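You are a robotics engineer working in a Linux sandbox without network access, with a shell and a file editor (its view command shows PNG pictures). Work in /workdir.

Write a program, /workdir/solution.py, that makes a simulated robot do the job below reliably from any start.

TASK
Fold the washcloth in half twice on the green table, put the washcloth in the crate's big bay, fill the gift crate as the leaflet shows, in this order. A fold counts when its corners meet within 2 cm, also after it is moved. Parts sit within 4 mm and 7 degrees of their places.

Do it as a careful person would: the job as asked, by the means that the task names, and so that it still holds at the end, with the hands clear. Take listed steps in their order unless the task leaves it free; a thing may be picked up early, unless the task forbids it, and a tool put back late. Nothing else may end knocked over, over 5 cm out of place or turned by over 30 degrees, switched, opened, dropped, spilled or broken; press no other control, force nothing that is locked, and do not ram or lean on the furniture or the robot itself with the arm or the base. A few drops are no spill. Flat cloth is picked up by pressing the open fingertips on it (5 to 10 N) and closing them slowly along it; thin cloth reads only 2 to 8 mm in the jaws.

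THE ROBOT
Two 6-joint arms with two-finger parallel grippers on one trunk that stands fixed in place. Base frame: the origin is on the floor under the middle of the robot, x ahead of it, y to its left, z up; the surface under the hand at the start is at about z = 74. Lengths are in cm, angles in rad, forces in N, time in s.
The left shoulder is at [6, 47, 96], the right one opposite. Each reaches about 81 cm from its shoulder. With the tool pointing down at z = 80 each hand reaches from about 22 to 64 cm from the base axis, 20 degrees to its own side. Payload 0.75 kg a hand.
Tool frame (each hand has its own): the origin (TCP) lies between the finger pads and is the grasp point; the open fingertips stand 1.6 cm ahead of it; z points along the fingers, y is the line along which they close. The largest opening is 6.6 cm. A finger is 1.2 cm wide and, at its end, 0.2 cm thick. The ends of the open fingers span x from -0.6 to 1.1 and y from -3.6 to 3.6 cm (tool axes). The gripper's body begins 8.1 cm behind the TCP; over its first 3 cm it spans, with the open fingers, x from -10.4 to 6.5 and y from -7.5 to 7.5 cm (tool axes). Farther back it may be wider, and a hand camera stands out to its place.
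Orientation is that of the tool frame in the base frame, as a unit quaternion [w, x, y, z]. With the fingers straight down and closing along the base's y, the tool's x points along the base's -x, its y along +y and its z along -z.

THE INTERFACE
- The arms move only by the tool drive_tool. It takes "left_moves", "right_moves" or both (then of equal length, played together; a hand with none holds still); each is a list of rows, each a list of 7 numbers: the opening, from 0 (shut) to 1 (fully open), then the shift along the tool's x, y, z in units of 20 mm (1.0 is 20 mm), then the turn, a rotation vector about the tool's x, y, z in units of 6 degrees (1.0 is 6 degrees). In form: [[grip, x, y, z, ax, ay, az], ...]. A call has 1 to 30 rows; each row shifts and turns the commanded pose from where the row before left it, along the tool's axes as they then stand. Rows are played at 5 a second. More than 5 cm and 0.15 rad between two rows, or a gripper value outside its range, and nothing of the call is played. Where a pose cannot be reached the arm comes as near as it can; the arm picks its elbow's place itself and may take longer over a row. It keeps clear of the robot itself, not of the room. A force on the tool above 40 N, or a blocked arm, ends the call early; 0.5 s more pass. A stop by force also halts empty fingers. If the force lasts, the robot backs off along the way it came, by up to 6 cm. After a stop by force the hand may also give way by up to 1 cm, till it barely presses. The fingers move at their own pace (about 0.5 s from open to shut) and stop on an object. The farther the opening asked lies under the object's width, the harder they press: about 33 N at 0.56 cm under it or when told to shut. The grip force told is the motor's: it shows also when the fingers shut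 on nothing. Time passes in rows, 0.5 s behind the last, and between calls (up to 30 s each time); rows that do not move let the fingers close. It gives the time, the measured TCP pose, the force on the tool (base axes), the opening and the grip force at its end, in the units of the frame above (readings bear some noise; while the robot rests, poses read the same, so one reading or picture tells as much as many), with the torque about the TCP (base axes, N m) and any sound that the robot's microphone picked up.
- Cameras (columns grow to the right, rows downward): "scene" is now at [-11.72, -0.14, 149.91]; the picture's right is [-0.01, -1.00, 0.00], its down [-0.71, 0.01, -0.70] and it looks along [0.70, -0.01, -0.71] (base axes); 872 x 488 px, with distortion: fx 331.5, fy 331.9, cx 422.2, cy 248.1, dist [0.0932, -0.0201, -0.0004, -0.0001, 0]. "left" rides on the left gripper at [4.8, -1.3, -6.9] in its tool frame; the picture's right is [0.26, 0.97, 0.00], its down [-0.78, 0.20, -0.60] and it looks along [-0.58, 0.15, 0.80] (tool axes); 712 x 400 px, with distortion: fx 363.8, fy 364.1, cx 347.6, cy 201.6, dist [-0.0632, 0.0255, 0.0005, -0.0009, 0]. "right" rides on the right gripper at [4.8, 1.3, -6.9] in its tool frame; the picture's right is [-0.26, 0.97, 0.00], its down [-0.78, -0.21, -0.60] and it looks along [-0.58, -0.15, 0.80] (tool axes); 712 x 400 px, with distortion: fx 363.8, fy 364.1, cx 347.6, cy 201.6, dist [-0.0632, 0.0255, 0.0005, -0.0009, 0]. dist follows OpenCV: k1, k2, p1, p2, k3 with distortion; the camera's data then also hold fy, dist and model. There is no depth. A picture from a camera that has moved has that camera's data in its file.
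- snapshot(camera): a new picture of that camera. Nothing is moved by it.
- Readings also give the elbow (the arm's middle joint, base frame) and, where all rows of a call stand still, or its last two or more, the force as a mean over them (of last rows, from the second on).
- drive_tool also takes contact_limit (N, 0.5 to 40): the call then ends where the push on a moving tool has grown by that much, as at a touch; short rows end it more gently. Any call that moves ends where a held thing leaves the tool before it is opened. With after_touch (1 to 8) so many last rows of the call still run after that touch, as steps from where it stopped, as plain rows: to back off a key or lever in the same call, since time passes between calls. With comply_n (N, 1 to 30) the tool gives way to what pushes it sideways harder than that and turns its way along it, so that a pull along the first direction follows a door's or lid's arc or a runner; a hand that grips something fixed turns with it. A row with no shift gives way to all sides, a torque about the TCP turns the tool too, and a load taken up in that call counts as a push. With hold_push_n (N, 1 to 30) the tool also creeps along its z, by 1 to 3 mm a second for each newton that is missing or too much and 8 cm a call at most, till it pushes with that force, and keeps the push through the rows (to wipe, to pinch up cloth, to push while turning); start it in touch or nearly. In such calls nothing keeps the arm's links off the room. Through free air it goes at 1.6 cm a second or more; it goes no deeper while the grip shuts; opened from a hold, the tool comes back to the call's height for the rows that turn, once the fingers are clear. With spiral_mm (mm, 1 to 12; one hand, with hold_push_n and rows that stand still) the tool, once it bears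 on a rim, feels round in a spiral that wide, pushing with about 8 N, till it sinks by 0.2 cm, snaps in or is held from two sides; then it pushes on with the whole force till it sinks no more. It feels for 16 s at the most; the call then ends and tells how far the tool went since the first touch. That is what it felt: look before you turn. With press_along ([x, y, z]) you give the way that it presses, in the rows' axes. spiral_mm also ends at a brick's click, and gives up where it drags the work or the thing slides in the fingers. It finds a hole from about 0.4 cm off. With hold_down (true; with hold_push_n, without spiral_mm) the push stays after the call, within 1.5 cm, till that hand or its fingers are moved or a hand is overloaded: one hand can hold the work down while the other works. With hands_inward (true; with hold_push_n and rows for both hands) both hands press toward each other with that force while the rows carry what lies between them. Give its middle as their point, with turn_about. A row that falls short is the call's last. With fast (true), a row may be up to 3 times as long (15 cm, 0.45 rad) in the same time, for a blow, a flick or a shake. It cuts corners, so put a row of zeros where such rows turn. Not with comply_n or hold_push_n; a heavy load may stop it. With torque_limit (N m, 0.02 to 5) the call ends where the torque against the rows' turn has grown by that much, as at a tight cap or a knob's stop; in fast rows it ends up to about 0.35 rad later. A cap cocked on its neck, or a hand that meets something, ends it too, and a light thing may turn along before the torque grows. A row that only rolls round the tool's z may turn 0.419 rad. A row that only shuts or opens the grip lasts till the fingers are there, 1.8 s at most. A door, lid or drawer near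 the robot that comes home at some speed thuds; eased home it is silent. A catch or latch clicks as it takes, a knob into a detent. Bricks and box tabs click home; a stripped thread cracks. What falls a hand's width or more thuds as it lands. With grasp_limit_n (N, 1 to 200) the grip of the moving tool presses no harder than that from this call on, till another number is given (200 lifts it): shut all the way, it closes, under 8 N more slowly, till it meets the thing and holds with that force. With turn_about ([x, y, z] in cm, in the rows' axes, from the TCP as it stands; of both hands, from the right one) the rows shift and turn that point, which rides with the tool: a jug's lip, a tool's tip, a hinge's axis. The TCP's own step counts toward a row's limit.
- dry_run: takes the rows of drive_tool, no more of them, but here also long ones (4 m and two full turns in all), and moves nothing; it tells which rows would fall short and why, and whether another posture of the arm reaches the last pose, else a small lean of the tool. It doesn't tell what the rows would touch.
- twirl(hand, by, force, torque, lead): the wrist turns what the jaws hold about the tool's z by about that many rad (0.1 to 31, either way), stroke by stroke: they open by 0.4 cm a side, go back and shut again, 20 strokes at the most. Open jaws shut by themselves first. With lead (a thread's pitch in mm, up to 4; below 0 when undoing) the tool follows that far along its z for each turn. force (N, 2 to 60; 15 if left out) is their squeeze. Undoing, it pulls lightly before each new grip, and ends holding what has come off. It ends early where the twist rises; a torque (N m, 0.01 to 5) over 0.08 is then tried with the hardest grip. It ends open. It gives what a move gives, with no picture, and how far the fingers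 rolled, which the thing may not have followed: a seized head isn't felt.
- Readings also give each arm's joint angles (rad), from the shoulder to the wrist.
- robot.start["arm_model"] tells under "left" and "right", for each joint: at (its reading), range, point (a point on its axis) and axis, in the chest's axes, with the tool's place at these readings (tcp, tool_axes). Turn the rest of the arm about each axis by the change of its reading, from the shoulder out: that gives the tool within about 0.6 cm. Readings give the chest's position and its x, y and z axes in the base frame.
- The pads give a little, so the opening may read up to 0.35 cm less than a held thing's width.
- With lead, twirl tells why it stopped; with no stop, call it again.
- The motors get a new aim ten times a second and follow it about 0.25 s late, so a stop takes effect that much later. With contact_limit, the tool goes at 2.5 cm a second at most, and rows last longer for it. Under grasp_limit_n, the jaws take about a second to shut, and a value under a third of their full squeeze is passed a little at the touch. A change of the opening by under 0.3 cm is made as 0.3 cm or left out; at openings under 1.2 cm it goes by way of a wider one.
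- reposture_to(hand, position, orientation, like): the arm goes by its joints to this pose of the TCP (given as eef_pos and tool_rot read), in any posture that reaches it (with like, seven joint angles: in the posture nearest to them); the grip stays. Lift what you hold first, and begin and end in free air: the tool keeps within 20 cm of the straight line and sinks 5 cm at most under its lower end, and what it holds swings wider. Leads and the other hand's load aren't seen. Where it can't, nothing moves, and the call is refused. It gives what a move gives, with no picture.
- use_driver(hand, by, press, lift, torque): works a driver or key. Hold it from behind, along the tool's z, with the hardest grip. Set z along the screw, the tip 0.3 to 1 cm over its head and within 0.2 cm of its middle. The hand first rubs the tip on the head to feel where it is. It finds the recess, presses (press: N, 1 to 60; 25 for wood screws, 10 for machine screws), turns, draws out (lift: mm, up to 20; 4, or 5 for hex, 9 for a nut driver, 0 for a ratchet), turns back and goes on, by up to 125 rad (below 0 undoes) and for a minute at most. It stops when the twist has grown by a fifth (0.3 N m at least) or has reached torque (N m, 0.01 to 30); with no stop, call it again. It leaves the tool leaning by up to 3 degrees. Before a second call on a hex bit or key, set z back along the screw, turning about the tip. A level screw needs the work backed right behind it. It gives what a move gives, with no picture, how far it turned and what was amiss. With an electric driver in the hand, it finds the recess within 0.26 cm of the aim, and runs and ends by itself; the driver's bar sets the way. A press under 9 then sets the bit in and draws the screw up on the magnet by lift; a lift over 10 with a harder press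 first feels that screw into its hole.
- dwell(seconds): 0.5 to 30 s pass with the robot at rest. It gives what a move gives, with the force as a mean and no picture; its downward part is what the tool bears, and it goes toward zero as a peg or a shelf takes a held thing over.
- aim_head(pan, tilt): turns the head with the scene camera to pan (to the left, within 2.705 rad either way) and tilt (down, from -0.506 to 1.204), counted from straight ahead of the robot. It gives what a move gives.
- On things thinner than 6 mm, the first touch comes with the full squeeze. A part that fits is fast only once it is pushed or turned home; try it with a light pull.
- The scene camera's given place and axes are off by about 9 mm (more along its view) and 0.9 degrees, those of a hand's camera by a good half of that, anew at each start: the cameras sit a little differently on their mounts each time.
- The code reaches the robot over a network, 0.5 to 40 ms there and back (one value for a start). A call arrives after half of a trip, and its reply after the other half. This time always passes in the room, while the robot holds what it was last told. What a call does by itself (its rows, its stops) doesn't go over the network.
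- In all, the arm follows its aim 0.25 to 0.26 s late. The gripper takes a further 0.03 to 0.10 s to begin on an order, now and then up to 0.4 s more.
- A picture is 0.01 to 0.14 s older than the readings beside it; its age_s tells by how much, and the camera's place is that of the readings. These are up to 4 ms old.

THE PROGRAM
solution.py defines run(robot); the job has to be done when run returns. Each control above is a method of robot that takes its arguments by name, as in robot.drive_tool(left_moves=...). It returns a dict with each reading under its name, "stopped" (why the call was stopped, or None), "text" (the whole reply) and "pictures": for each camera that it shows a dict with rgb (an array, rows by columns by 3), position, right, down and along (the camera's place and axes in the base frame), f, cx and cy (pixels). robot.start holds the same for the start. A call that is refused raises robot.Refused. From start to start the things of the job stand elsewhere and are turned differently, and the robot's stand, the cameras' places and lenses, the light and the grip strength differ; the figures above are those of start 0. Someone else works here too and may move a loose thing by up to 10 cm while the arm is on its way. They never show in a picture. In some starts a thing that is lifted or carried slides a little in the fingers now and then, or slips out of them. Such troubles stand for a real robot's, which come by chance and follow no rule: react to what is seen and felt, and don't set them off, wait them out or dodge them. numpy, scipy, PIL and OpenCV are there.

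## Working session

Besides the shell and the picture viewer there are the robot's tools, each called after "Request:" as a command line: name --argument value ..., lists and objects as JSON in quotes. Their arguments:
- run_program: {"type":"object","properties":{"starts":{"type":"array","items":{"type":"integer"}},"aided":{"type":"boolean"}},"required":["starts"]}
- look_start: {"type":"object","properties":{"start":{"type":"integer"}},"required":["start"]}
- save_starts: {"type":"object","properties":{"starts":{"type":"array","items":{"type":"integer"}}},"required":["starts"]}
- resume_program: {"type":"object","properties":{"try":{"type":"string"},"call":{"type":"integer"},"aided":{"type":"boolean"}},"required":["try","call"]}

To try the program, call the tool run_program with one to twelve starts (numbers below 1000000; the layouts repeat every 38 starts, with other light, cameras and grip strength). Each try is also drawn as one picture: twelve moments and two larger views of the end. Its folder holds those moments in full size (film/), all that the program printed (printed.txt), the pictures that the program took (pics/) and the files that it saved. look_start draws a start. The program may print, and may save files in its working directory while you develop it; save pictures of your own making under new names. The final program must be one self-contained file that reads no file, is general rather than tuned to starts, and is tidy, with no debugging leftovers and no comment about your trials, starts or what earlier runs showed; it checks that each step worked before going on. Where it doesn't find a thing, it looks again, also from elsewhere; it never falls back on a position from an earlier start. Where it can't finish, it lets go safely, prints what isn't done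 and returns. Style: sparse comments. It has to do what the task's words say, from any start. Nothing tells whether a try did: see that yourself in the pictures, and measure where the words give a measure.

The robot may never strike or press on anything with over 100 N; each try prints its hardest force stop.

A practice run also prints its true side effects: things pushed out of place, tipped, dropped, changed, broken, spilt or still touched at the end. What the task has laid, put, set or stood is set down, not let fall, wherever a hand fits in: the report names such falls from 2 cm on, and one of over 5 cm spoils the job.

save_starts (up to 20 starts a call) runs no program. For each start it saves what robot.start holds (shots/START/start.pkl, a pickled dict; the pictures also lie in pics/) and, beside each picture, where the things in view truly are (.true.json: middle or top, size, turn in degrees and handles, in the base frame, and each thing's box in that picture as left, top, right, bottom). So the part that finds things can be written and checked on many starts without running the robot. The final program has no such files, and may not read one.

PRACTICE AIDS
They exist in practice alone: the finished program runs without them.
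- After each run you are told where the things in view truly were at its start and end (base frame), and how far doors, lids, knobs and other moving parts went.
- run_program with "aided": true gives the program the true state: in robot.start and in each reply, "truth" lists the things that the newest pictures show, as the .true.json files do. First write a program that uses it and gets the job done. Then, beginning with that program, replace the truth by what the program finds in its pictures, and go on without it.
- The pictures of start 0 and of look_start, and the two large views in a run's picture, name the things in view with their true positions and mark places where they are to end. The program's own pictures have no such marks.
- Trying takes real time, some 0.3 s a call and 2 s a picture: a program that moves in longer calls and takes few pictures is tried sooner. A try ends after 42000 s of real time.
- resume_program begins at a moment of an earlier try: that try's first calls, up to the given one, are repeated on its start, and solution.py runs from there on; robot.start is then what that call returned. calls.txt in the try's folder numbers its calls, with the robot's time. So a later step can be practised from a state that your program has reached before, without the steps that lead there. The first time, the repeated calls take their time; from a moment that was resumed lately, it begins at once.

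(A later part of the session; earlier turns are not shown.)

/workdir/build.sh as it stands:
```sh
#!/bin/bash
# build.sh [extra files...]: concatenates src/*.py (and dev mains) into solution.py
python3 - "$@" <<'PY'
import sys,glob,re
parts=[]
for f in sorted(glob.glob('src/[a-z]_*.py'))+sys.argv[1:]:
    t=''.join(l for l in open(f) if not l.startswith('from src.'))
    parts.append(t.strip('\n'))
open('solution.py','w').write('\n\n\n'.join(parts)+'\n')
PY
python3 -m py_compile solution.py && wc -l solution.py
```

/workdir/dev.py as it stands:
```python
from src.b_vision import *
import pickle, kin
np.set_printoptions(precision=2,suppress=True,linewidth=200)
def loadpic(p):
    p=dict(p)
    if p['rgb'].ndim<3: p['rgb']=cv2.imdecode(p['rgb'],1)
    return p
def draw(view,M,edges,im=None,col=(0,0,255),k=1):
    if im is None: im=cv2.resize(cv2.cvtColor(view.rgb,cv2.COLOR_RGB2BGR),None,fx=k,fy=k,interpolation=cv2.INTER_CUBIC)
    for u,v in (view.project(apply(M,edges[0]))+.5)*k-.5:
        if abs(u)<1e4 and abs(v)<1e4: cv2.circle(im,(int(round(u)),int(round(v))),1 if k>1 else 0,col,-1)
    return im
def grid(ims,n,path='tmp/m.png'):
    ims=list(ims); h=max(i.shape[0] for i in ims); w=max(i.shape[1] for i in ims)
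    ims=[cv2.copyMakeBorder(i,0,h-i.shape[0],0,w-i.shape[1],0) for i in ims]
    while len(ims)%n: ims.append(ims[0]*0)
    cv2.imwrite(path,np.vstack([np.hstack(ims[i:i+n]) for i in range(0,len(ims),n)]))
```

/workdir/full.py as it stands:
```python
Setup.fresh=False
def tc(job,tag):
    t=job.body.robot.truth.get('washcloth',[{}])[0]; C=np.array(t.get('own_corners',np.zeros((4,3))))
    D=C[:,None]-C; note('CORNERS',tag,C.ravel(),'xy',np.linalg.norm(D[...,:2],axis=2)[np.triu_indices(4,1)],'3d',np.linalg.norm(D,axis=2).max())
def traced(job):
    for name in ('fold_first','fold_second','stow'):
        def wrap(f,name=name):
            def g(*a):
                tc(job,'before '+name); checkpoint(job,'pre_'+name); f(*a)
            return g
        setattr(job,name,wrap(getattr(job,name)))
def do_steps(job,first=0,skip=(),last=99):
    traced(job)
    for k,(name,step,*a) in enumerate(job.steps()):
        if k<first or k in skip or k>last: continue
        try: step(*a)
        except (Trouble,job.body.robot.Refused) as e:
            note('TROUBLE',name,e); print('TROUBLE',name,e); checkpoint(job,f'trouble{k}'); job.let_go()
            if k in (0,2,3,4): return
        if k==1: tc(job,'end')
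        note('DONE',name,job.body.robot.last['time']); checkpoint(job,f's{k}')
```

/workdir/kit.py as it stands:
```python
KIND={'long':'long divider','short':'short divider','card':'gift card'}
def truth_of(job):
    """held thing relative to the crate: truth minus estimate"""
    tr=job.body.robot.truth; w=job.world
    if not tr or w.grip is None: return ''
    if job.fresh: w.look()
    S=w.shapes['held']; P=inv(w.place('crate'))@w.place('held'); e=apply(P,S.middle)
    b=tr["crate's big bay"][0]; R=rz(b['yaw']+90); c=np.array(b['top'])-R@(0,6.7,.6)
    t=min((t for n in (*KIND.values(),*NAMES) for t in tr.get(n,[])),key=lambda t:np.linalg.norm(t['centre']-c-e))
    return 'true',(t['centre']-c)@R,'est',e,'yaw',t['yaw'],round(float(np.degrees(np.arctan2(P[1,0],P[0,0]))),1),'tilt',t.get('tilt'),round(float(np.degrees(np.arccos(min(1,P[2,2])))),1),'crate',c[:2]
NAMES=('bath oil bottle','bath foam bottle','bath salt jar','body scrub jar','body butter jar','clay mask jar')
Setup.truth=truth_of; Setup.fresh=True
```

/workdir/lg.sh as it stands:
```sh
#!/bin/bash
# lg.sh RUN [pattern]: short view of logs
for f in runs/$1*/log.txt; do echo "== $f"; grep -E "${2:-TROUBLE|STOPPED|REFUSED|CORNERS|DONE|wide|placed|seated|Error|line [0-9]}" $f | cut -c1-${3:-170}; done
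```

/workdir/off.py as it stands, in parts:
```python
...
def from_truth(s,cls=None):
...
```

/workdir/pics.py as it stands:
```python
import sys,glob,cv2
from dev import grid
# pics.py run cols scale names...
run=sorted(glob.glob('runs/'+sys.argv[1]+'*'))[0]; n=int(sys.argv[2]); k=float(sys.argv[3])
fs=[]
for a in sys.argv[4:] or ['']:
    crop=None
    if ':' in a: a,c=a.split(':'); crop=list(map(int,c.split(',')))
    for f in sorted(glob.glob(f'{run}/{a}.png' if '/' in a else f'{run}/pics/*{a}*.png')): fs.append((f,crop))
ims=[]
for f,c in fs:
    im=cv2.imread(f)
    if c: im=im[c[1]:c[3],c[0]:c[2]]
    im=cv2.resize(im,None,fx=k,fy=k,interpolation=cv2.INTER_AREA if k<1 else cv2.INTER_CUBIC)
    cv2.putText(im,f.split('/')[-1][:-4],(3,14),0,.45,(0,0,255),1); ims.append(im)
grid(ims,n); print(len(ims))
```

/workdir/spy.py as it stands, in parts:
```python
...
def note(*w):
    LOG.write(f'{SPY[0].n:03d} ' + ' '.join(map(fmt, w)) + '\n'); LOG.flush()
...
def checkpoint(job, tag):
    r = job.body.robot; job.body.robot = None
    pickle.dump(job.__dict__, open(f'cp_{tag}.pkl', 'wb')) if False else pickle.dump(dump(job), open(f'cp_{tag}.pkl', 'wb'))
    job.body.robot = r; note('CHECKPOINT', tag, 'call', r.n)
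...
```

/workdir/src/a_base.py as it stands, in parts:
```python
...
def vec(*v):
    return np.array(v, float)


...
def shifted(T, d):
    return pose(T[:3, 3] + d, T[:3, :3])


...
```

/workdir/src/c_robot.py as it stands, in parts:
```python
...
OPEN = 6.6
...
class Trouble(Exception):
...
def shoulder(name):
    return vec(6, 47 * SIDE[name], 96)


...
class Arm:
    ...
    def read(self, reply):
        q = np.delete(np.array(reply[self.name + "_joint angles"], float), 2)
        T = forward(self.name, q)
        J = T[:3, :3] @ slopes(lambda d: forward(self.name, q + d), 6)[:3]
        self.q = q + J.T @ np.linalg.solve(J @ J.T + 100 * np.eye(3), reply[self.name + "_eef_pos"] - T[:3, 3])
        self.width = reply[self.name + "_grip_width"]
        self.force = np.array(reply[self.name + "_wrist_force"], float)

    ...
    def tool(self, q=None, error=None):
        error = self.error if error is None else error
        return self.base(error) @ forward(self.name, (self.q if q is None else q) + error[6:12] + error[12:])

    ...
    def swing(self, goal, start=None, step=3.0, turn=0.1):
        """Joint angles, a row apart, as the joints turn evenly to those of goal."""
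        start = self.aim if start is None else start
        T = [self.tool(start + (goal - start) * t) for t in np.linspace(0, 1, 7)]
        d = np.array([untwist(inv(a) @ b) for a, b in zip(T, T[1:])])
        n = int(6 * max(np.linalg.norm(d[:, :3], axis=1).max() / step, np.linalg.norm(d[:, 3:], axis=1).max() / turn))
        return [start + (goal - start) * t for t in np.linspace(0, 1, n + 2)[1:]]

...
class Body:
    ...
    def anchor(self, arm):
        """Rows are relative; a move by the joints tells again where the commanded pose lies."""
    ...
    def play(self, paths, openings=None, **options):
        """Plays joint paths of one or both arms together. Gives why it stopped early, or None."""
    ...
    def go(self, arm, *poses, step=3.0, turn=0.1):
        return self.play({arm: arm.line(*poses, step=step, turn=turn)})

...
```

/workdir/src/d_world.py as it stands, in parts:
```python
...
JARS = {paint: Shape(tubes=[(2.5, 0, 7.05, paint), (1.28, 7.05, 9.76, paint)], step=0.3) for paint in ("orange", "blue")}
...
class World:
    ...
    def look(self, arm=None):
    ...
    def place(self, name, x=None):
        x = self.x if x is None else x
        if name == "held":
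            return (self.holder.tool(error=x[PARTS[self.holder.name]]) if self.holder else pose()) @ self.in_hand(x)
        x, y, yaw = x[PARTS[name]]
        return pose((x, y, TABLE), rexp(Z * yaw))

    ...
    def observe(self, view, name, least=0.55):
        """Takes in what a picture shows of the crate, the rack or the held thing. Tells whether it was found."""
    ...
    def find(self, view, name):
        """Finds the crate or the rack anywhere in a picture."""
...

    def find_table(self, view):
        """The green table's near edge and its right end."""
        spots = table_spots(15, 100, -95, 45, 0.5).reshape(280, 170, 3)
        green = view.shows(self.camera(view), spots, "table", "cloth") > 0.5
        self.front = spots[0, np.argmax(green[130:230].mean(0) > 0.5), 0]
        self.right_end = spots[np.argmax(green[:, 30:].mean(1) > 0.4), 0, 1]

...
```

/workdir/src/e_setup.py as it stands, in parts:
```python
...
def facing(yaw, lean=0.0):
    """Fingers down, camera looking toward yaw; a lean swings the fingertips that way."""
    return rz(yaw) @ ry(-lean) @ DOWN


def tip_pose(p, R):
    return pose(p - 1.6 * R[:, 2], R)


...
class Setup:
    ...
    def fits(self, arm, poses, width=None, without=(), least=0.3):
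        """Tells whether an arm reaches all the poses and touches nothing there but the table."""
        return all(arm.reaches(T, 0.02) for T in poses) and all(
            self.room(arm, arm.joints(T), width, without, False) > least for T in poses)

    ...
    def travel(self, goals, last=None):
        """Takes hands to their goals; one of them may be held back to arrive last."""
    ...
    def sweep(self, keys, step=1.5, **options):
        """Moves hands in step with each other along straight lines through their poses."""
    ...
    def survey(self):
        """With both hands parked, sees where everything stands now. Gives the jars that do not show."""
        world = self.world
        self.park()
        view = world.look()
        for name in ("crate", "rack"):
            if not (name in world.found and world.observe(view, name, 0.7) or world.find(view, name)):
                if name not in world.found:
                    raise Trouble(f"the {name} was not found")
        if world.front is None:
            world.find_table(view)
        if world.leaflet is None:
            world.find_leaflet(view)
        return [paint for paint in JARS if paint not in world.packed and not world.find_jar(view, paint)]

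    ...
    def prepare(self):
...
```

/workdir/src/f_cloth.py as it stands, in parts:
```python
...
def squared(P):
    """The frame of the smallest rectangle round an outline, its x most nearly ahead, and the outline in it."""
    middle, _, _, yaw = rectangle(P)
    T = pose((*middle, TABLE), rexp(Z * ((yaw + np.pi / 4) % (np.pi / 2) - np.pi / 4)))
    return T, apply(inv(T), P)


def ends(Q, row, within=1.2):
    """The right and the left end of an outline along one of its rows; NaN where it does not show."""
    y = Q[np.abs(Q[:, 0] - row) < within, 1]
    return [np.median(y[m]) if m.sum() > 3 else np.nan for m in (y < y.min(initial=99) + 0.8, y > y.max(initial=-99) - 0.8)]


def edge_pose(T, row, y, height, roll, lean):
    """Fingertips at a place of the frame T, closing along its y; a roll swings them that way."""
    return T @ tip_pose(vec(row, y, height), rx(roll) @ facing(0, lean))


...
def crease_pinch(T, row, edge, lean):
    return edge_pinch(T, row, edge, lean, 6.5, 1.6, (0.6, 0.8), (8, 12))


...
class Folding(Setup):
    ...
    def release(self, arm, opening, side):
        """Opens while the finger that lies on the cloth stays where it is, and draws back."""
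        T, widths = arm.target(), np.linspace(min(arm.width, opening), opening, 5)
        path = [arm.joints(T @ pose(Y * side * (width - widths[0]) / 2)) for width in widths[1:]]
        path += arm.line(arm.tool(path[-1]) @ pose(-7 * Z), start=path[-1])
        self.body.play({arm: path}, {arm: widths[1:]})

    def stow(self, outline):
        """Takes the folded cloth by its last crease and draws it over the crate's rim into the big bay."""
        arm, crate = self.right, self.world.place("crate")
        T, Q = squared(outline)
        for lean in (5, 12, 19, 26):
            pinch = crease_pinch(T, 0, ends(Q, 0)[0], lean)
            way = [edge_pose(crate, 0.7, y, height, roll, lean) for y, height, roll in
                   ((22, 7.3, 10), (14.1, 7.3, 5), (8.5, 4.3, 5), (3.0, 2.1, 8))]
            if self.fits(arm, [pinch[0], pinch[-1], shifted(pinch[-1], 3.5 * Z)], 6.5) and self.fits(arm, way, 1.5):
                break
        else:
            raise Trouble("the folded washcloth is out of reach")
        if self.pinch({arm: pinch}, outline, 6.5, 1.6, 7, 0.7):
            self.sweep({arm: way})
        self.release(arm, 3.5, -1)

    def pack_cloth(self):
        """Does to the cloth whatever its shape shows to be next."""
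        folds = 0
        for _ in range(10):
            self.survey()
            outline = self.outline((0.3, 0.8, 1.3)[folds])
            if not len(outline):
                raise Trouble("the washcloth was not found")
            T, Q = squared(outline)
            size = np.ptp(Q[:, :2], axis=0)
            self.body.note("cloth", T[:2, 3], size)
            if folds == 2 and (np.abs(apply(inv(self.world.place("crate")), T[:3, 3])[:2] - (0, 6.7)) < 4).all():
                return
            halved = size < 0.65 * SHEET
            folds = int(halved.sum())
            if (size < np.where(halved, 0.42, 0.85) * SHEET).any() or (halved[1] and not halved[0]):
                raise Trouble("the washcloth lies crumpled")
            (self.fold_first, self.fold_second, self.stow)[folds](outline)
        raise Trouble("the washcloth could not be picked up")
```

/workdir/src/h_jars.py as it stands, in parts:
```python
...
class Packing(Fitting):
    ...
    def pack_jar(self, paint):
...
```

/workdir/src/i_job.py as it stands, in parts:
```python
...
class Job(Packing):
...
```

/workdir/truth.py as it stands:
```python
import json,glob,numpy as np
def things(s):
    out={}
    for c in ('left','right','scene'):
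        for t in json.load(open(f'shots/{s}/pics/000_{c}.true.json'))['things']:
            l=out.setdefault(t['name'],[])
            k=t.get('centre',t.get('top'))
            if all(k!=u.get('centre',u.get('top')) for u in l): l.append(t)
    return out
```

View /workdir/tmp/m.png

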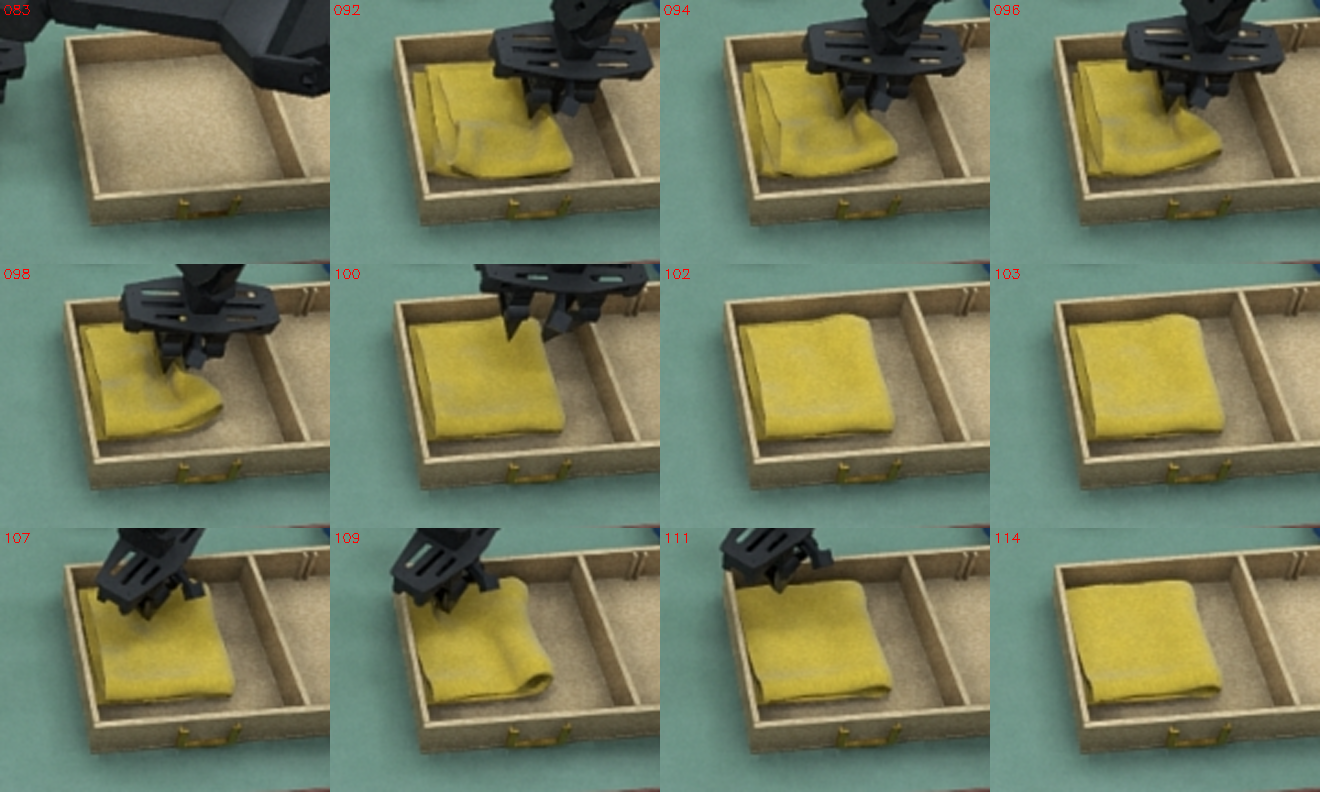

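```bash
cd /workdir
awk '$1>=205 && $1<=260' runs/037*/log.txt | grep -v -E "^[0-9]+ (fit|jar (or|bl|gr|wh))" | cut -c1-250; cat t33.py; cat off.py
```

```text
208 down None [-0.11 -0.07  0.08  0.    0.   -0.01] [-1.   0.3  3.8] (true [  6.4 -13.3   5.5] est [  6.53 -13.49   5.4 ] yaw 49.00 -44.70 tilt 0 0.00 crate [ 38.4 -30. ])
210 wide 0.68 1.14 (0.69 0.12)
210 observe crate right 0.68 1.14 [-0.03  0.03 -0.01  0.   -0.    0.  ]
210 observe held right 0.86 2.62 [-0.09 -0.13  0.12 -0.    0.01 -0.  ]
210 placed [-0.09 -0.08] (true [  6.4 -13.4   5.5] est [  6.41 -13.44   5.5 ] yaw 49.00 -45.00 tilt 0 0.00 crate [ 38.4 -30. ])
210 DONE the blue jar 306.10
210 CHECKPOINT s6 call 210
212 observe crate None 0.93 0.57 [ 0.03  0.   -0.   -0.   -0.    0.  ]
212 observe rack None 0.95 0.25 [-0.03  0.01  0.04  0.    0.    0.  ]
212 jar pink [ 74.6  -31.25  74.  ] 1.20
214 wide 0.02 0.09 (0.91 12.55)
214 observe held right 0.91 12.55 [-0.83 -4.06 -0.07 -0.   -0.01 -0.  ]
218 at jar None [-2.18 -0.25 -1.42  0.01 -0.05 -0.02] [-9.2 -1.5 15.5]
221 observe crate None 0.93 0.54 [ 0.03  0.01 -0.   -0.   -0.    0.  ]
221 observe rack None 0.95 0.39 [-0.03  0.01  0.05  0.    0.    0.  ]
221 jar pink None 0.00
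221 jar pink [ 79.5 -39.5  74. ] 1.20
223 observe held right 0.83 2.06 [ 0.15 -0.05 -0.18  0.    0.02 -0.  ]
227 at jar None [ 0.08 -0.04 -0.03  0.    0.   -0.01] [-8.1 -1.1  0.1]
229 lifted 5.05 (true [ 29.2 -10.4   7.9] est [ 29.29 -10.37   7.92] yaw 106.00 6.70 tilt 1 0.90 crate [ 38.4 -30. ])
231 observe held right 0.81 0.30 [ 0.1   0.02  0.09  0.01 -0.01 -0.  ]
232 low None [-0.02 -0.05 -0.28  0.    0.01 -0.  ] [-2.5 -0.6  0.4]
236 down None [-0.22 -0.14 -0.41 -0.   -0.01  0.  ] [ 0.4 -0.3 -0.1] (true [ 23.8 -10.2   4.2] est [ 23.88 -10.2    4.15] yaw 106.00 7.00 tilt 1 0.60 crate [ 38.4 -30. ])
239 observe crate None 0.93 0.50 [ 0.03  0.01 -0.01 -0.    0.    0.  ]
239 observe rack None 0.95 0.31 [-0.02  0.02  0.04  0.    0.    0.  ]
239 jar pink [ 79.4  -39.67  74.  ] 1.20
241 observe held right 0.94 0.30 [ 0.23  0.11 -0.05  0.   -0.01  0.  ]
244 at jar None [ 0.05 -0.03  0.02  0.   -0.    0.  ] [-8.5 -0.9  1.6]
246 lifted 5.15 (true [41.5 -9.6  7.7] est [41.58 -9.63  7.67] yaw 4.00 5.80 tilt 1 1.10 crate [ 38.4 -30. ])
247 STOPPED drive_tool stopped in row 6 (right hand): the arm was blocked; the commanded pose is now the measured one
247 TROUBLE the pink jar an arm was stopped on its way (stopped in row 6 (right hand): the arm was blocked; the commanded pose is now the measured one)
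247 CHECKPOINT trouble7 call 247
255 DONE the pink jar 371.90
255 CHECKPOINT s7 call 255
256 observe crate None 0.93 0.43 [ 0.03  0.01 -0.01 -0.    0.    0.  ]
256 observe rack None 0.95 0.28 [-0.02  0.02  0.04  0.    0.    0.  ]
256 jar pink [ 78.5 -39.5  74. ] 1.20
258 observe held right 0.91 2.90 [-0.01 -0.05 -0.2  -0.    0.03  0.  ]
from off import *
job=from_cp('037','trouble7',Job); w=job.world; arm=job.right
print('q at stop',arm.q,arm.tool()[:3,3],arm.trim,w.jars)
ld=arm.load; arm.load=np.zeros((0,3)); w.jars['pink']=vec(79.38,-39.68,74); G=w.in_hand()
p,g,f,goal=job.next_move('pink'); print(np.degrees(np.arccos(-g[2,2])),goal[:3,3])
del w.jars['pink']; arm.load=ld
arm.aim=arm.joints(shifted(f@g,5*Z)); print(arm.aim)
for q in job.route(arm,shifted(goal@g,(6.5 if goal[2,3]>74.3 else 3)*Z)): print(q,arm.tool(q)[:3,3],round(job.room(arm,q),1))
"""offline helpers: a job from a checkpoint or from the truth, pictures from run folders"""
import glob,json,pickle,importlib,sys
import numpy as np,cv2
from truth import things
M=importlib.import_module('src.'+sorted(glob.glob('src/[a-z]_*.py'))[-1][4:-3]); globals().update({k:v for k,v in vars(M).items() if k[0]!='_'})
np.set_printoptions(precision=2,suppress=True,linewidth=200)
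class Fake:
    Refused=Exception
    def __init__(s,n=0): s.start=pickle.load(open(f'shots/{n}/start.pkl','rb'))
def rundir(run): return sorted(glob.glob(f'runs/{run}*'))[0]
def from_cp(run,tag,cls=None):
    job=(cls or Setup)(Fake()); d=pickle.load(open(f'{rundir(run)}/cp_{tag}.pkl','rb')); d['body'].pop('robot',None)
    if len(d['world']['x'])==48: d['world']['x']=np.r_[d['world']['x'],np.zeros(6)]; d['world']['cov']=np.pad(d['world']['cov'],(0,6)); d['world']['tones']=d['body'].pop('tones')
    for k,v in d.get('shapes',{}).items(): job.world.shapes[k]=Shape(*v)
    job.__dict__.update(d['job']); job.world.__dict__.update(d['world']); job.body.__dict__.update(d['body'])
    for a,x in zip(job.arms,d['arms']): a.__dict__.update(x); a.error=job.world.x[PARTS[a.name]]
    job.world.holder=getattr(job,d['holder']) if d.get('holder') else None
    return job
def pic(path):
    p=json.load(open(path[:-4]+'.json')); p['rgb']=cv2.imread(path)[...,::-1]; return p
def view_of(job,run,name):
    v=View(pic(f'{rundir(run)}/pics/{name}.png')); cam=name.split('_')[1]; v.arm=None if cam=='scene' else getattr(job.body,cam)
    if v.arm: v.arm.mask_fingers(v)
    v.sort_colours(job.world.tones[cam][0]); return v
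NAMES={'orange':'bath oil bottle','blue':'bath foam bottle','pink':'bath salt jar','green':'body scrub jar','white':'body butter jar','black':'clay mask jar'}
def mid(t): return np.array(t.get('centre',t.get('top')))
def from_truth(s,cls=None):
    job=(cls or Setup)(Fake(s)); t=things(s); w=job.world
    yaw=lambda n: np.radians([v for k,v in t[n][0].items() if 'yaw' in k or 'turn' in k][0])
    w.x[PARTS['crate']]=*(mid(t["crate's big bay"][0])[:2]-(0,6.7)),0
    if 'divider rack' not in t: t['divider rack']=[dict(t['long divider'][0])]; r=t['divider rack'][0]; r['centre']=mid(r)-rz(r['yaw'])@vec(0,4.5,0)
    w.x[PARTS['rack']]=*mid(t['divider rack'][0])[:2],yaw('divider rack'); w.found={'crate','rack'}
    w.jars={k:vec(*mid(t[n][0])[:2],74) for k,n in NAMES.items() if n in t}
    if 'gift leaflet' in t:
        R=rexp(Z*(yaw('gift leaflet')+np.pi/2)); w.leaflet=pose(vec(*mid(t['gift leaflet'][0])[:2],74)-R@vec(9.7,0,0),R@ry(20))
    for a in job.arms: a.aim=a.q=a.joints(pose((36,45*a.side,101),DOWN))
    return job,t
```

```bash
cd /workdir && python3 t33.py; cat t27.py
```

```text
q at stop [ 0.1   1.08  0.54  0.02  0.82 -0.04] [ 77.22 -39.36  88.21] [ 0.    0.02 -0.02  0.    0.   -0.  ] {'white': array([ 61.64, -20.01,  74.  ]), 'black': array([ 67.03, -52.1 ,  74.  ]), 'green': array([ 61.83, -39.94,  74.  ])}
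48.0 [ 37.79 -36.77  74.6 ]
[ 0.09  1.08  0.67  0.02  0.55 -0.03]
[ 0.09  1.03  0.65  0.02  0.62 -0.03] [ 78.74 -39.74  89.59] 3.0
[ 0.09  0.98  0.63  0.02  0.69 -0.03] [ 78.35 -39.78  93.09] 3.0
[ 0.09  0.93  0.61  0.02  0.76 -0.03] [ 77.75 -39.84  96.56] 3.0
[ 0.09  0.88  0.59  0.02  0.82 -0.03] [ 76.93 -39.92 100.  ] 3.0
[ 0.15  0.8   0.72 -0.06  0.86  0.13] [ 74.3  -37.38  99.66] 3.0
[ 0.21  0.72  0.85 -0.13  0.9   0.29] [ 71.32 -35.24  99.4 ] 3.0
[ 0.26  0.64  0.97 -0.21  0.93  0.44] [ 68.04 -33.52  99.21] 3.0
[ 0.32  0.56  1.1  -0.28  0.97  0.6 ] [ 64.56 -32.24  99.09] 3.0
[ 0.38  0.47  1.23 -0.36  1.01  0.76] [ 60.95 -31.42  99.04] 3.0
[ 0.43  0.39  1.36 -0.43  1.04  0.92] [ 57.27 -31.04  99.06] 3.0
[ 0.49  0.31  1.48 -0.5   1.08  1.08] [ 53.6  -31.09  99.14] 3.0
[ 0.54  0.23  1.61 -0.58  1.12  1.24] [ 50.01 -31.53  99.27] 3.0
[ 0.6   0.15  1.74 -0.65  1.15  1.4 ] [ 46.55 -32.33  99.44] 3.0
[ 0.66  0.06  1.87 -0.73  1.19  1.56] [ 43.28 -33.46  99.62] 3.0
[ 0.71 -0.02  1.99 -0.8   1.23  1.72] [ 40.24 -34.84  99.82] 3.0
[ 0.77 -0.1   2.12 -0.88  1.26  1.88] [ 37.46 -36.45 100.  ] 3.0
[ 0.77 -0.03  2.16 -0.92  1.2   1.98] [ 37.89 -36.24  97.11] 3.0
[ 0.77  0.03  2.2  -0.96  1.14  2.07] [ 38.05 -36.16  94.16] 3.0
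[ 0.77  0.1   2.24 -1.    1.08  2.17] [ 37.91 -36.23  91.18] 2.1
[ 0.77  0.17  2.28 -1.04  1.02  2.27] [ 37.46 -36.45  88.18] 1.4
from off import *
import time
for s in (0,2,16,18,27,30):
    job,t=from_truth(s,Packing); w=job.world; w.front=23.5 if s!=16 else 28.5; w.right_end=-62
    w.shapes['crate']=Shape(CRATE+[b for i in range(3) for b in boxes_at(SEATS[i],PLATES[SLOTS[i][0]])])
    out=[]; t0=time.time()
    for paint in JARS:
        for _ in range(6):
            try: p,g,f,goal=job.next_move(paint)
            except Trouble as e: out.append(str(e)); break
            lean=np.degrees(np.arccos(-g[2,2]))
            if goal[2,3]>74.3:
                out.append(f'{p[:3]}:{lean:.0f}'); del w.jars[p]; w.packed[p]=CELLS[p]; break
            out.append(f'{p[:3]}:{lean:.0f}->{goal[:2,3]} q{job.right.joints(f@g)} {job.right.joints(goal@g)}'); w.jars[p]=goal[:3,3]
    print(s,' '.join(out),round(time.time()-t0,1))
```

```bash
cd /workdir && cat > t34.py <<'E'
from off import *
rows=[]
for s in range(38):
    job,t=from_truth(s,Packing)
    for p,v in job.world.jars.items(): rows.append((round(float(np.linalg.norm((v-shoulder('right'))[:2])),1),s,p,v[:2]))
for r in sorted(rows,key=lambda r:-r[0])[:16]: print(r)
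print(np.percentile([r[0] for r in rows],(10,25,50,75,90)))
print(things(0)['bath salt jar'])
E
python3 t34.py; cat m24.py; grep -E "lifted|STOP" runs/036*/log.txt | cut -c1-120
```

```text
(75.0, 18, 'green', array([ 80.7, -40.8]))
(74.3, 0, 'green', array([ 79.8, -38.2]))
(73.5, 27, 'green', array([ 79.1, -39.1]))
(73.4, 30, 'green', array([ 72.4, -15.8]))
(72.4, 2, 'pink', array([ 78.4, -44.5]))
(71.7, 13, 'blue', array([ 75. , -27.6]))
(71.6, 27, 'blue', array([66.1, -8. ]))
(71.5, 16, 'orange', array([ 77.5, -48.6]))
(71.5, 25, 'orange', array([ 77.4, -44. ]))
(71.3, 37, 'blue', array([ 67.9, -11.6]))
(71.2, 23, 'pink', array([ 75.2, -30.1]))
(71.2, 31, 'green', array([ 76.7, -38.7]))
(71.0, 1, 'pink', array([ 75.2, -31.2]))
(70.9, 30, 'black', array([ 73.1, -24.1]))
(70.6, 33, 'orange', array([ 76.4, -52.7]))
(70.4, 19, 'white', array([ 75.8, -37.5]))
[49.97 53.7  60.15 65.62 69.06]
[{'name': 'bath salt jar', 'centre': [54.5, -25.8, 77.7], 'size': [5.2, 5.2, 7.4], 'yaw': -105.0, 'tilt': 0, 'foot_top_z': [74.0, 81.4]}]
@guarded
def run(robot):
    job=Packing(robot); job.prepare(); checkpoint(job,'ready')
    for paint in JARS:
        job.pack_jar(paint); checkpoint(job,paint)
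    job.survey()
032 lifted 4.68 (true [29.3 12.6  8.9] est [29.61 12.41  8.84] yaw -159.00 25.20 tilt 1 1.30 crate [ 38.3 -30. ])
071 lifted 4.52 (true [21.6 -7.6  9. ] est [21.85 -7.79  8.99] yaw 52.00 9.50 tilt 1 1.30 crate [ 38.3 -30. ])
098 lifted 5.04 (true [16.   4.6  8.1] est [16.33  4.58  8.12] yaw -106.00 38.30 tilt 1 0.60 crate [ 38.3 -30. ])
123 lifted 5.12 (true [41.4 -8.   7.8] est [41.79 -8.15  7.83] yaw 30.00 7.00 tilt 1 0.60 crate [ 38.3 -30. ])
150 lifted 5.10 (true [ 17.8 -22.1   7.6] est [ 18.22 -22.16   7.56] yaw 41.00 -6.00 tilt 1 1.10 crate [ 38.3 -30. ])
186 lifted 5.04 (true [16.7 12.1  7.5] est [16.94 12.07  7.52] yaw 179.00 30.30 tilt 1 0.80 crate [ 38.3 -30. ])
```

```bash
cd /workdir && cat > m28.py <<'E'
class Held(Exception): pass
def probe(job,paint):
    arm,body=job.right,job.body
    for q2,q3,lean in ((.7,1.15,48),(.8,.95,48),(.88,.8,48),(.95,.68,48),(1.02,.6,48),(1.08,.55,48)):
        q=vec(0.1,q2,q3,0,np.pi-np.radians(lean)-q2-q3,0)
        s=body.play({arm:arm.swing(q,step=2.5)}); q0=arm.q.copy(); f0=arm.force.copy()
        up=q-vec(0,.08,0,0,0,0)
        s=body.play({arm:[(q+up)/2,up]}); q1=arm.q.copy()
        note('PROBE',paint,q[1:3],'r',np.linalg.norm((arm.tool()[:3,3]-shoulder('right'))[:2]),'z',arm.tool()[2,3],'q0',np.round((q0-q)[1:3]*1000),'lag',np.round((q1-up)[1:3]*1000),f0,arm.force,s)
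        if q1[1]-up[1]>.04:
            for lean in (35,22,10):
                up=up.copy(); up[2]=q3-(48-lean)*.005; up[4]=np.pi-np.radians(lean)-q2-up[2]
                s=body.play({arm:arm.swing(up,step=2.5)}); note('TUCK',lean,'lag',np.round((arm.q-up)[1:3]*1000),arm.tool()[:3,3],s)
                if arm.q[1]-up[1]<.02: break
            if arm.lost: body.anchor(arm)
            break
    body.play({arm:arm.swing(vec(.1,.6,1.1,0,.8,0),step=2)})
@guarded
def run(robot):
    job=Job(robot); job.prepare(); travel=job.travel; done=set()
    def t(goals,last=None):
        if job.world.holder and job.paint not in done:
            done.add(job.paint); a=job.right
            job.body.play({a:a.swing(vec(a.aim[0],a.aim[1]-.2,a.aim[2]+.15,0,a.aim[4],a.aim[5]),step=1.5)}); note('first',job.paint,np.round((a.q-a.aim)*1000),a.aim)
            probe(job,job.paint)
        travel(goals,last)
    job.travel=t
    for job.paint in ('orange','pink'):
        job.pack_jar(job.paint); checkpoint(job,job.paint)
E
./build.sh spy.py kit.py full.py m28.py
```

```text
1851 solution.py
```

Request:
run_program --starts '[1]' --aided true

```text
start 1: the program ran to its end; ended at 64 s after 46 calls; force stops 0; side effects: gc oil is still touched; picture: runs/040_start1/film.png
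truly, at the start (base frame, cm): washcloth middle [42.2, 5.2, 74.4], its own corners [[27.4, 20.0, 74.3], [27.2, -9.4, 74.3], [56.5, -9.3, 74.4], [57.2, 19.6, 74.3]], 100% lying open; green table top [65.5, -3.0, 74.0], turned -90.0 degrees; crate's big bay top [38.3, -23.3, 74.6], turned -90.0 degrees; long divider middle [45.6, 32.4, 76.5], turned -94.0 degrees; short divider middle [41.3, 36.0, 76.5], turned -94.0 degrees; short divider middle [36.8, 36.3, 76.5], turned -94.0 degrees; gift card middle [38.3, 25.7, 77.2], turned -94.0 degrees; bath oil bottle middle [66.1, -30.2, 78.9], turned -20.0 degrees; bath foam bottle middle [55.2, -48.0, 78.9], turned 92.0 degrees; bath salt jar middle [75.2, -31.2, 77.7], turned 9.0 degrees; body scrub jar middle [67.7, -40.3, 77.7], turned 106.0 degrees; body butter jar middle [62.2, -20.0, 77.2], turned 94.0 degrees; clay mask jar middle [67.8, -52.2, 77.2], turned 135.0 degrees; divider rack middle [41.1, 32.8, 74.7], turned -94.0 degrees; lane divider middle [61.0, -80.5, 76.9], turned -90.0 degrees; lane divider middle [61.0, -85.5, 76.9], turned -90.0 degrees
truly, at the end (base frame, cm): washcloth middle [42.2, 5.2, 74.4], its own corners [[27.4, 20.0, 74.3], [27.2, -9.4, 74.3], [56.5, -9.3, 74.4], [57.2, 19.6, 74.3]], 100% lying open; green table top [65.5, -3.0, 74.0], turned -90.0 degrees; crate's big bay top [38.1, -23.4, 74.6], turned -91.0 degrees; long divider middle [45.6, 32.4, 76.5], turned -94.0 degrees; short divider middle [41.3, 36.0, 76.5], turned -94.0 degrees; short divider middle [36.8, 36.3, 76.5], turned -94.0 degrees; gift card middle [38.3, 25.7, 77.2], turned -94.0 degrees; bath oil bottle middle [47.2, -38.2, 83.7], turned -90.0 degrees; bath foam bottle middle [55.2, -48.0, 78.9], turned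 92.0 degrees; bath salt jar middle [75.2, -31.2, 77.7], turned 9.0 degrees; body scrub jar middle [67.7, -40.3, 77.7], turned 106.0 degrees; body butter jar middle [62.2, -20.0, 77.2], turned 94.0 degrees; clay mask jar middle [67.8, -52.2, 77.2], turned 135.0 degrees; gift crate middle [37.7, -30.1, 76.6], turned -91.0 degrees; divider rack middle [41.1, 32.8, 74.7], turned -94.0 degrees
~~~~~~~~~^^^^^^^^^^^
  File "solution.py", line 1681, in pack_jar
    self.move_jar(*self.next_move(paint))
    ~~~~~~~~~~~~~^^^^^^^^^^^^^^^^^^^^^^^^
  File "solution.py", line 1649, in move_jar
    raise Trouble(f"the {paint} jar has slipped out")
<run_path>.Trouble: the orange jar has slipped out
```

```bash
cd /workdir; ./lg.sh 040 "PROBE|TUCK|first|wide|Error|Trouble|line|CHECK|STOP" 200
```

```text
== runs/040_start1/log.txt
012 wide 0.66 0.22 (0.66 0.43)
015 wide 0.74 0.18 (0.73 0.18)
030 STOPPED drive_tool stopped in row 5 (right hand): the held thing left the tool; the commanded pose is now the measured one
031 first orange [-0. -8. -8.  3.  1.  5.] [ 0.27  0.77  0.86  0.    1.25 -0.03]
033 PROBE orange [0.7  1.15] r 67.10 z 98.62 q0 [-16.  15.] lag [-8. 16.] [ 6.8  0.1 -2.4] [ 1.9  0.4 -3.6] None
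035 PROBE orange [0.8  0.95] r 69.69 z 99.70 q0 [-21.  15.] lag [-9.  8.] [-8.2 -1.  -1.5] [ 4.6  0.3 -3.1] None
037 PROBE orange [0.88 0.8 ] r 71.09 z 100.20 q0 [-16.   1.] lag [-15.   4.] [-8.8 -1.  -1.5] [ 1.3  0.6 -3.6] None
039 PROBE orange [0.95 0.68] r 72.10 z 99.89 q0 [-28.  23.] lag [-24.  20.] [-8.9 -0.1 -3.2] [ 2.3 -0.6 -1.8] None
041 PROBE orange [1.02 0.6 ] r 73.13 z 95.76 q0 [-37.  44.] lag [11. 21.] [-8.8 -0.3 -0.6] [12.1  1.7 -4.9] None
043 PROBE orange [1.08 0.55] r 74.24 z 96.16 q0 [-33.  30.] lag [  7. -32.] [-7.9 -2.  -1.6] [ 2.1 -0.1 -4.2] None
  File "solution.py", line 1780, in run
  File "solution.py", line 1851, in run
  File "solution.py", line 1681, in pack_jar
  File "solution.py", line 1649, in move_jar
    raise Trouble(f"the {paint} jar has slipped out")
<run_path>.Trouble: the orange jar has slipped out
```

```bash
cd /workdir && awk '$1>=22 && $1<=60' runs/040*/log.txt | grep -v -E "^[0-9]+ (fit|jar (or|bl|gr|wh|pi)|PROBE)" | cut -c1-250 | head -20; python3 pics.py 040 3 0.6 film/05* film/06* film/07* film/09* film/10* film/11*; ls runs/040*/film
```

```text
023 observe held right 0.79 0.40 [ 0.07  0.25  0.13  0.   -0.01 -0.  ]
027 at jar None [ 0.3   0.01  0.27  0.    0.01 -0.  ] [-7.4 -1.8  1.2]
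030 STOPPED drive_tool stopped in row 5 (right hand): the held thing left the tool; the commanded pose is now the measured one
030 lifted 2.51 (true [27.2 -0.5  6.2] est [27.56 -0.34  9.92] yaw -17.00 15.40 tilt 0 0.40 crate [ 38.3 -30. ])
031 first orange [-0. -8. -8.  3.  1.  5.] [ 0.27  0.77  0.86  0.    1.25 -0.03]
6
00_0s.png
01_6s.png
02_7s.png
03_14s.png
04_19s.png
05_28s.png
06_38s.png
07_44s.png
08_50s.png
09_55s.png
10_62s.png
11_64s.png
```

View /workdir/tmp/m.png

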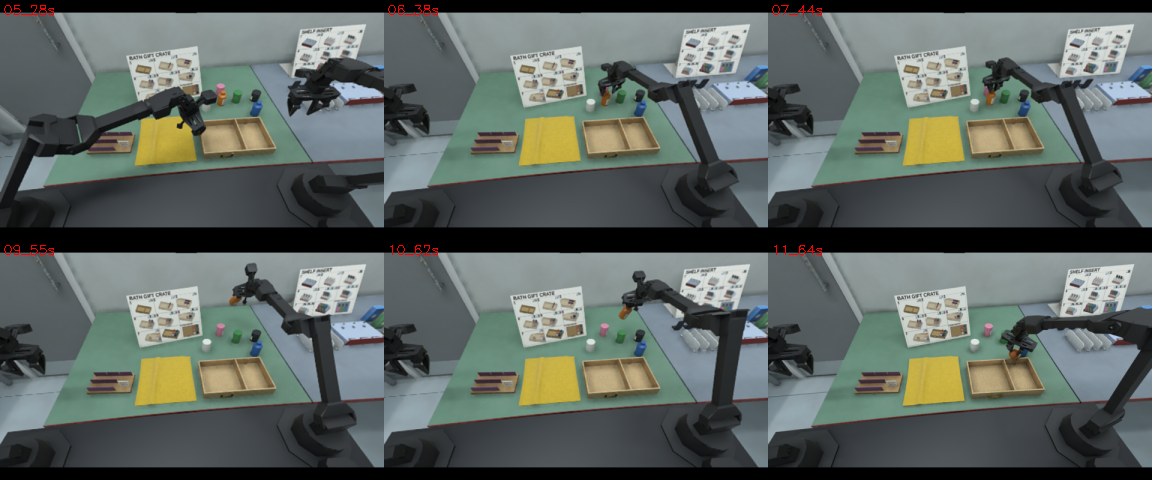

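```bash
cd /workdir
python3 - <<'E'
import re
def sub(f,a,b):
    s=open(f).read(); assert s.count(a)==1,(f,a,s.count(a)); open(f,'w').write(s.replace(a,b))
# stow
s=open('src/f_cloth.py').read()
i=s.index('    def stow(self'); j=s.index('    def pack_cloth')
s=s[:i]+'''    def stow(self, outline):
        """Takes the folded cloth by its last crease, draws it over the crate's rim into the big bay,
        and pushes it back against the wall, which squares its layers."""
        arm, world = self.right, self.world
        T, Q = squared(outline)

        def way(lean):
            return [edge_pose(world.place("crate"), x, y, height, roll, lean) for x, y, height, roll in
                    ((0.7, 22, 7.3, 10), (0.7, 14.1, 7.3, 5), (0.7, 8.5, 4.3, 5), (0.7, 3.6, 2.1, 8),
                     (1.2, 5.0, 1.7, 8), (2.0, 7.4, 1.7, 8))]

        for lean in (5, 12, 19, 26):
            pinch = crease_pinch(T, 0, ends(Q, 0)[0], lean)
            if self.fits(arm, [pinch[0], pinch[-1], shifted(pinch[-1], 3.5 * Z)], 6.5) and self.fits(arm, way(lean), 1.5):
                break
        else:
            raise Trouble("the folded washcloth is out of reach")
        if self.pinch({arm: pinch}, outline, 6.5, 1.6, 7, 0.7) and not self.sweep({arm: way(lean)[:1]}):
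            world.track(world.look(), "crate")
            if not self.sweep({arm: way(lean)[1:4]}):
                self.sweep({arm: way(lean)[4:]}, 0.6)
        self.release(arm, 3.5, -1)

    def smooth(self):
        """Strokes the upper layers of the stowed cloth toward the bay's corner."""
        arm, crate = self.right, self.world.place("crate")
        above, *stroke = (crate @ tip_pose(vec(*p), facing(45)) for p in
                          ((4.5, 9, 6), (4.5, 9, 1.9), (5.5, 12.5, 1.9), (5.5, 12.5, 6)))
        arm.opening = 0
        self.travel({arm: above})
        self.body.go(arm, *stroke, step=0.6)
        arm.opening = OPEN

'''+s[j:]
s=s.replace('''(0, 6.7)) < 4).all():
                return
''','''(0, 6.7)) < 4).all():
                return self.smooth()
''')
open('src/f_cloth.py','w').write(s)
sub('src/d_world.py','''    def find_table(self, view):''','''    def track(self, view, name):
        """Looks for the crate or the rack where it stood, and then anywhere."""
        return name in self.found and self.observe(view, name, 0.7) or self.find(view, name)

    def find_table(self, view):''')
sub('src/e_setup.py','''            if not (name in world.found and world.observe(view, name, 0.7) or world.find(view, name)):
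                if name not in world.found:
                    raise Trouble(f"the {name} was not found")
''','''            if not world.track(view, name) and name not in world.found:
                raise Trouble(f"the {name} was not found")
''')
E
cat > m28.py <<'E'
def probe(job,paint):
    arm,body=job.right,job.body
    for k in range(3):
        q=vec(0.1,1.08,.67,0,.55,0)
        s=body.play({arm:arm.swing(q,step=2.5)}); body.play({arm:[q]*6}); q0=arm.q.copy(); f0=arm.force.copy()
        up=(vec(.1,.88,.59,0,.82,0),vec(.1,.9,.85,0,.55,0),vec(.1,1.0,.67,0,.55,0))[k]
        s=body.play({arm:[q+(up-q)*t for t in (.25,.5,.75,1)]}); q1=arm.q.copy()
        note('PROBE',paint,k,'q0',np.round((q0-q)[1:3]*1000),'lag',np.round((q1-up)[1:3]*1000),f0,arm.force,s,arm.tool()[:3,3])
        if not s: s=body.play({arm:[up]*5}); note('PROBE later',np.round((arm.q-up)[1:3]*1000),s)
        if arm.q[1]>1.05:
            for lean in (40,30,20,10):
                up=vec(.1,1.0,.6-(48-lean)*.005,0,0,0); up[4]=np.pi-np.radians(lean)-1.08-up[2]
                s=body.play({arm:arm.swing(up,step=2.5)}); note('TUCK',lean,'lag',np.round((arm.q-up)[1:3]*1000),arm.tool()[:3,3],s)
                if arm.q[1]-up[1]<.02: break
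            if arm.lost: body.anchor(arm)
    body.play({arm:arm.swing(vec(.1,.6,1.1,0,.8,0),step=2)})
@guarded
def run(robot):
    job=Job(robot); job.prepare(); travel=job.travel; done=set()
    def t(goals,last=None):
        if job.world.holder and job.world.shapes['held'] is JARS['pink'] and not done:
            done.add(1); a=job.right; note('first',a.aim,a.q,a.tool()[:3,3])
            probe(job,'pink')
        travel(goals,last)
    job.travel=t
    for paint in ('green','orange','pink'):
        job.pack_jar(paint); checkpoint(job,paint)
E
./build.sh spy.py kit.py full.py m28.py
```

```text
1869 solution.py
```

Request:
run_program --starts '[1]' --aided true

```text
start 1: the program ran to its end; ended at 158 s after 119 calls; force stops 1, the hardest at 40 N; side effects: none; picture: runs/041_start1/film.png
truly, at the start (base frame, cm): washcloth middle [42.2, 5.2, 74.4], its own corners [[27.4, 20.0, 74.3], [27.2, -9.4, 74.3], [56.5, -9.3, 74.4], [57.2, 19.6, 74.3]], 100% lying open; green table top [65.5, -3.0, 74.0], turned -90.0 degrees; crate's big bay top [38.3, -23.3, 74.6], turned -90.0 degrees; long divider middle [45.6, 32.4, 76.5], turned -94.0 degrees; short divider middle [41.3, 36.0, 76.5], turned -94.0 degrees; short divider middle [36.8, 36.3, 76.5], turned -94.0 degrees; gift card middle [38.3, 25.7, 77.2], turned -94.0 degrees; bath oil bottle middle [66.1, -30.2, 78.9], turned -20.0 degrees; bath foam bottle middle [55.2, -48.0, 78.9], turned 92.0 degrees; bath salt jar middle [75.2, -31.2, 77.7], turned 9.0 degrees; body scrub jar middle [67.7, -40.3, 77.7], turned 106.0 degrees; body butter jar middle [62.2, -20.0, 77.2], turned 94.0 degrees; clay mask jar middle [67.8, -52.2, 77.2], turned 135.0 degrees; divider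 rack middle [41.1, 32.8, 74.7], turned -94.0 degrees; lane divider middle [61.0, -80.5, 76.9], turned -90.0 degrees; lane divider middle [61.0, -85.5, 76.9], turned -90.0 degrees
truly, at the end (base frame, cm): washcloth middle [42.2, 5.2, 74.4], its own corners [[27.4, 20.0, 74.3], [27.2, -9.4, 74.3], [56.5, -9.3, 74.4], [57.2, 19.6, 74.3]], 100% lying open; green table top [65.5, -3.0, 74.0], turned -90.0 degrees; crate's big bay top [38.3, -23.3, 74.6], turned -90.0 degrees; long divider middle [45.6, 32.4, 76.5], turned -94.0 degrees; short divider middle [41.3, 36.0, 76.5], turned -94.0 degrees; short divider middle [36.8, 36.3, 76.5], turned -94.0 degrees; gift card middle [38.3, 25.7, 77.2], turned -94.0 degrees; bath oil bottle middle [44.8, -36.9, 79.5], turned 9.0 degrees; bath foam bottle middle [55.2, -48.0, 78.9], turned 92.0 degrees; bath salt jar middle [38.5, -36.8, 78.3], turned -50.0 degrees; body scrub jar middle [38.4, -43.4, 78.3], turned 55.0 degrees; body butter jar middle [62.2, -20.0, 77.2], turned 94.0 degrees; clay mask jar middle [67.8, -52.2, 77.2], turned 135.0 degrees; gift crate middle [38.0, -30.0, 76.6], turned -90.0 degrees; divider rack middle [41.1, 32.8, 74.7], turned -94.0 degrees
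```

```bash
cd /workdir; ./lg.sh 041 "PROBE|TUCK|first|wide 0.[0-5]|lifted|Error|Trouble|line|CHECK|STOP" 200
```

```text
== runs/041_start1/log.txt
029 lifted 5.05 (true [ 29.1 -10.4   7.9] est [ 29.19 -10.23   7.91] yaw 106.00 6.10 tilt 1 1.50 crate [ 38.3 -30. ])
040 CHECKPOINT green call 40
050 lifted 4.77 (true [27.6 -0.3  9.2] est [27.5  -0.34  9.24] yaw -20.00 15.70 tilt 1 1.10 crate [ 38.3 -30. ])
085 CHECKPOINT orange call 85
094 lifted 5.11 (true [36.7 -1.4  7.7] est [36.74 -1.26  7.74] yaw 8.00 13.30 tilt 0 0.80 crate [ 38.3 -30. ])
094 first [ 0.22  0.98  0.84  0.02  0.58 -0.03] [ 0.22  1.    0.83  0.03  0.59 -0.05] [ 74.41 -31.53  84.58]
097 STOPPED drive_tool stopped in row 4 (right hand): the arm was blocked; the commanded pose is now the measured one
097 PROBE pink 0 q0 [ 7. -6.] lag [203.  -4.] [-8.4 -1.  -0.3] [-1.2 -0.4 -1.4] stopped in row 4 (right hand): the arm was blocked; the commanded pose is now the measured one [ 76.92 -40.1   86.33]
098 TUCK 40 lag [  2. -50.] [ 78.   -40.02  95.04] None
102 STOPPED drive_tool stopped in row 4 (right hand): the force on the tool passed its limit at 40 N (the readings are from after the stop); the commanded pose is now the measured one
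102 PROBE pink 1 q0 [ 6. -3.] lag [177. -52.] [-0.8  0.  -0.4] [-7.7 -0.7 -0.5] stopped in row 4 (right hand): the force on the tool passed its limit at 40 N (the readings are from after the stop); th
103 TUCK 40 lag [ -3. -23.] [ 77.75 -39.79  94.26] None
107 PROBE pink 2 q0 [  9. -14.] lag [11. -3.] [ 0.5 -0.6  0.8] [11.9  0.7 -2. ] None [ 79.25 -39.55  91.24]
108 PROBE later [11.  1.] None
119 CHECKPOINT pink call 119
```

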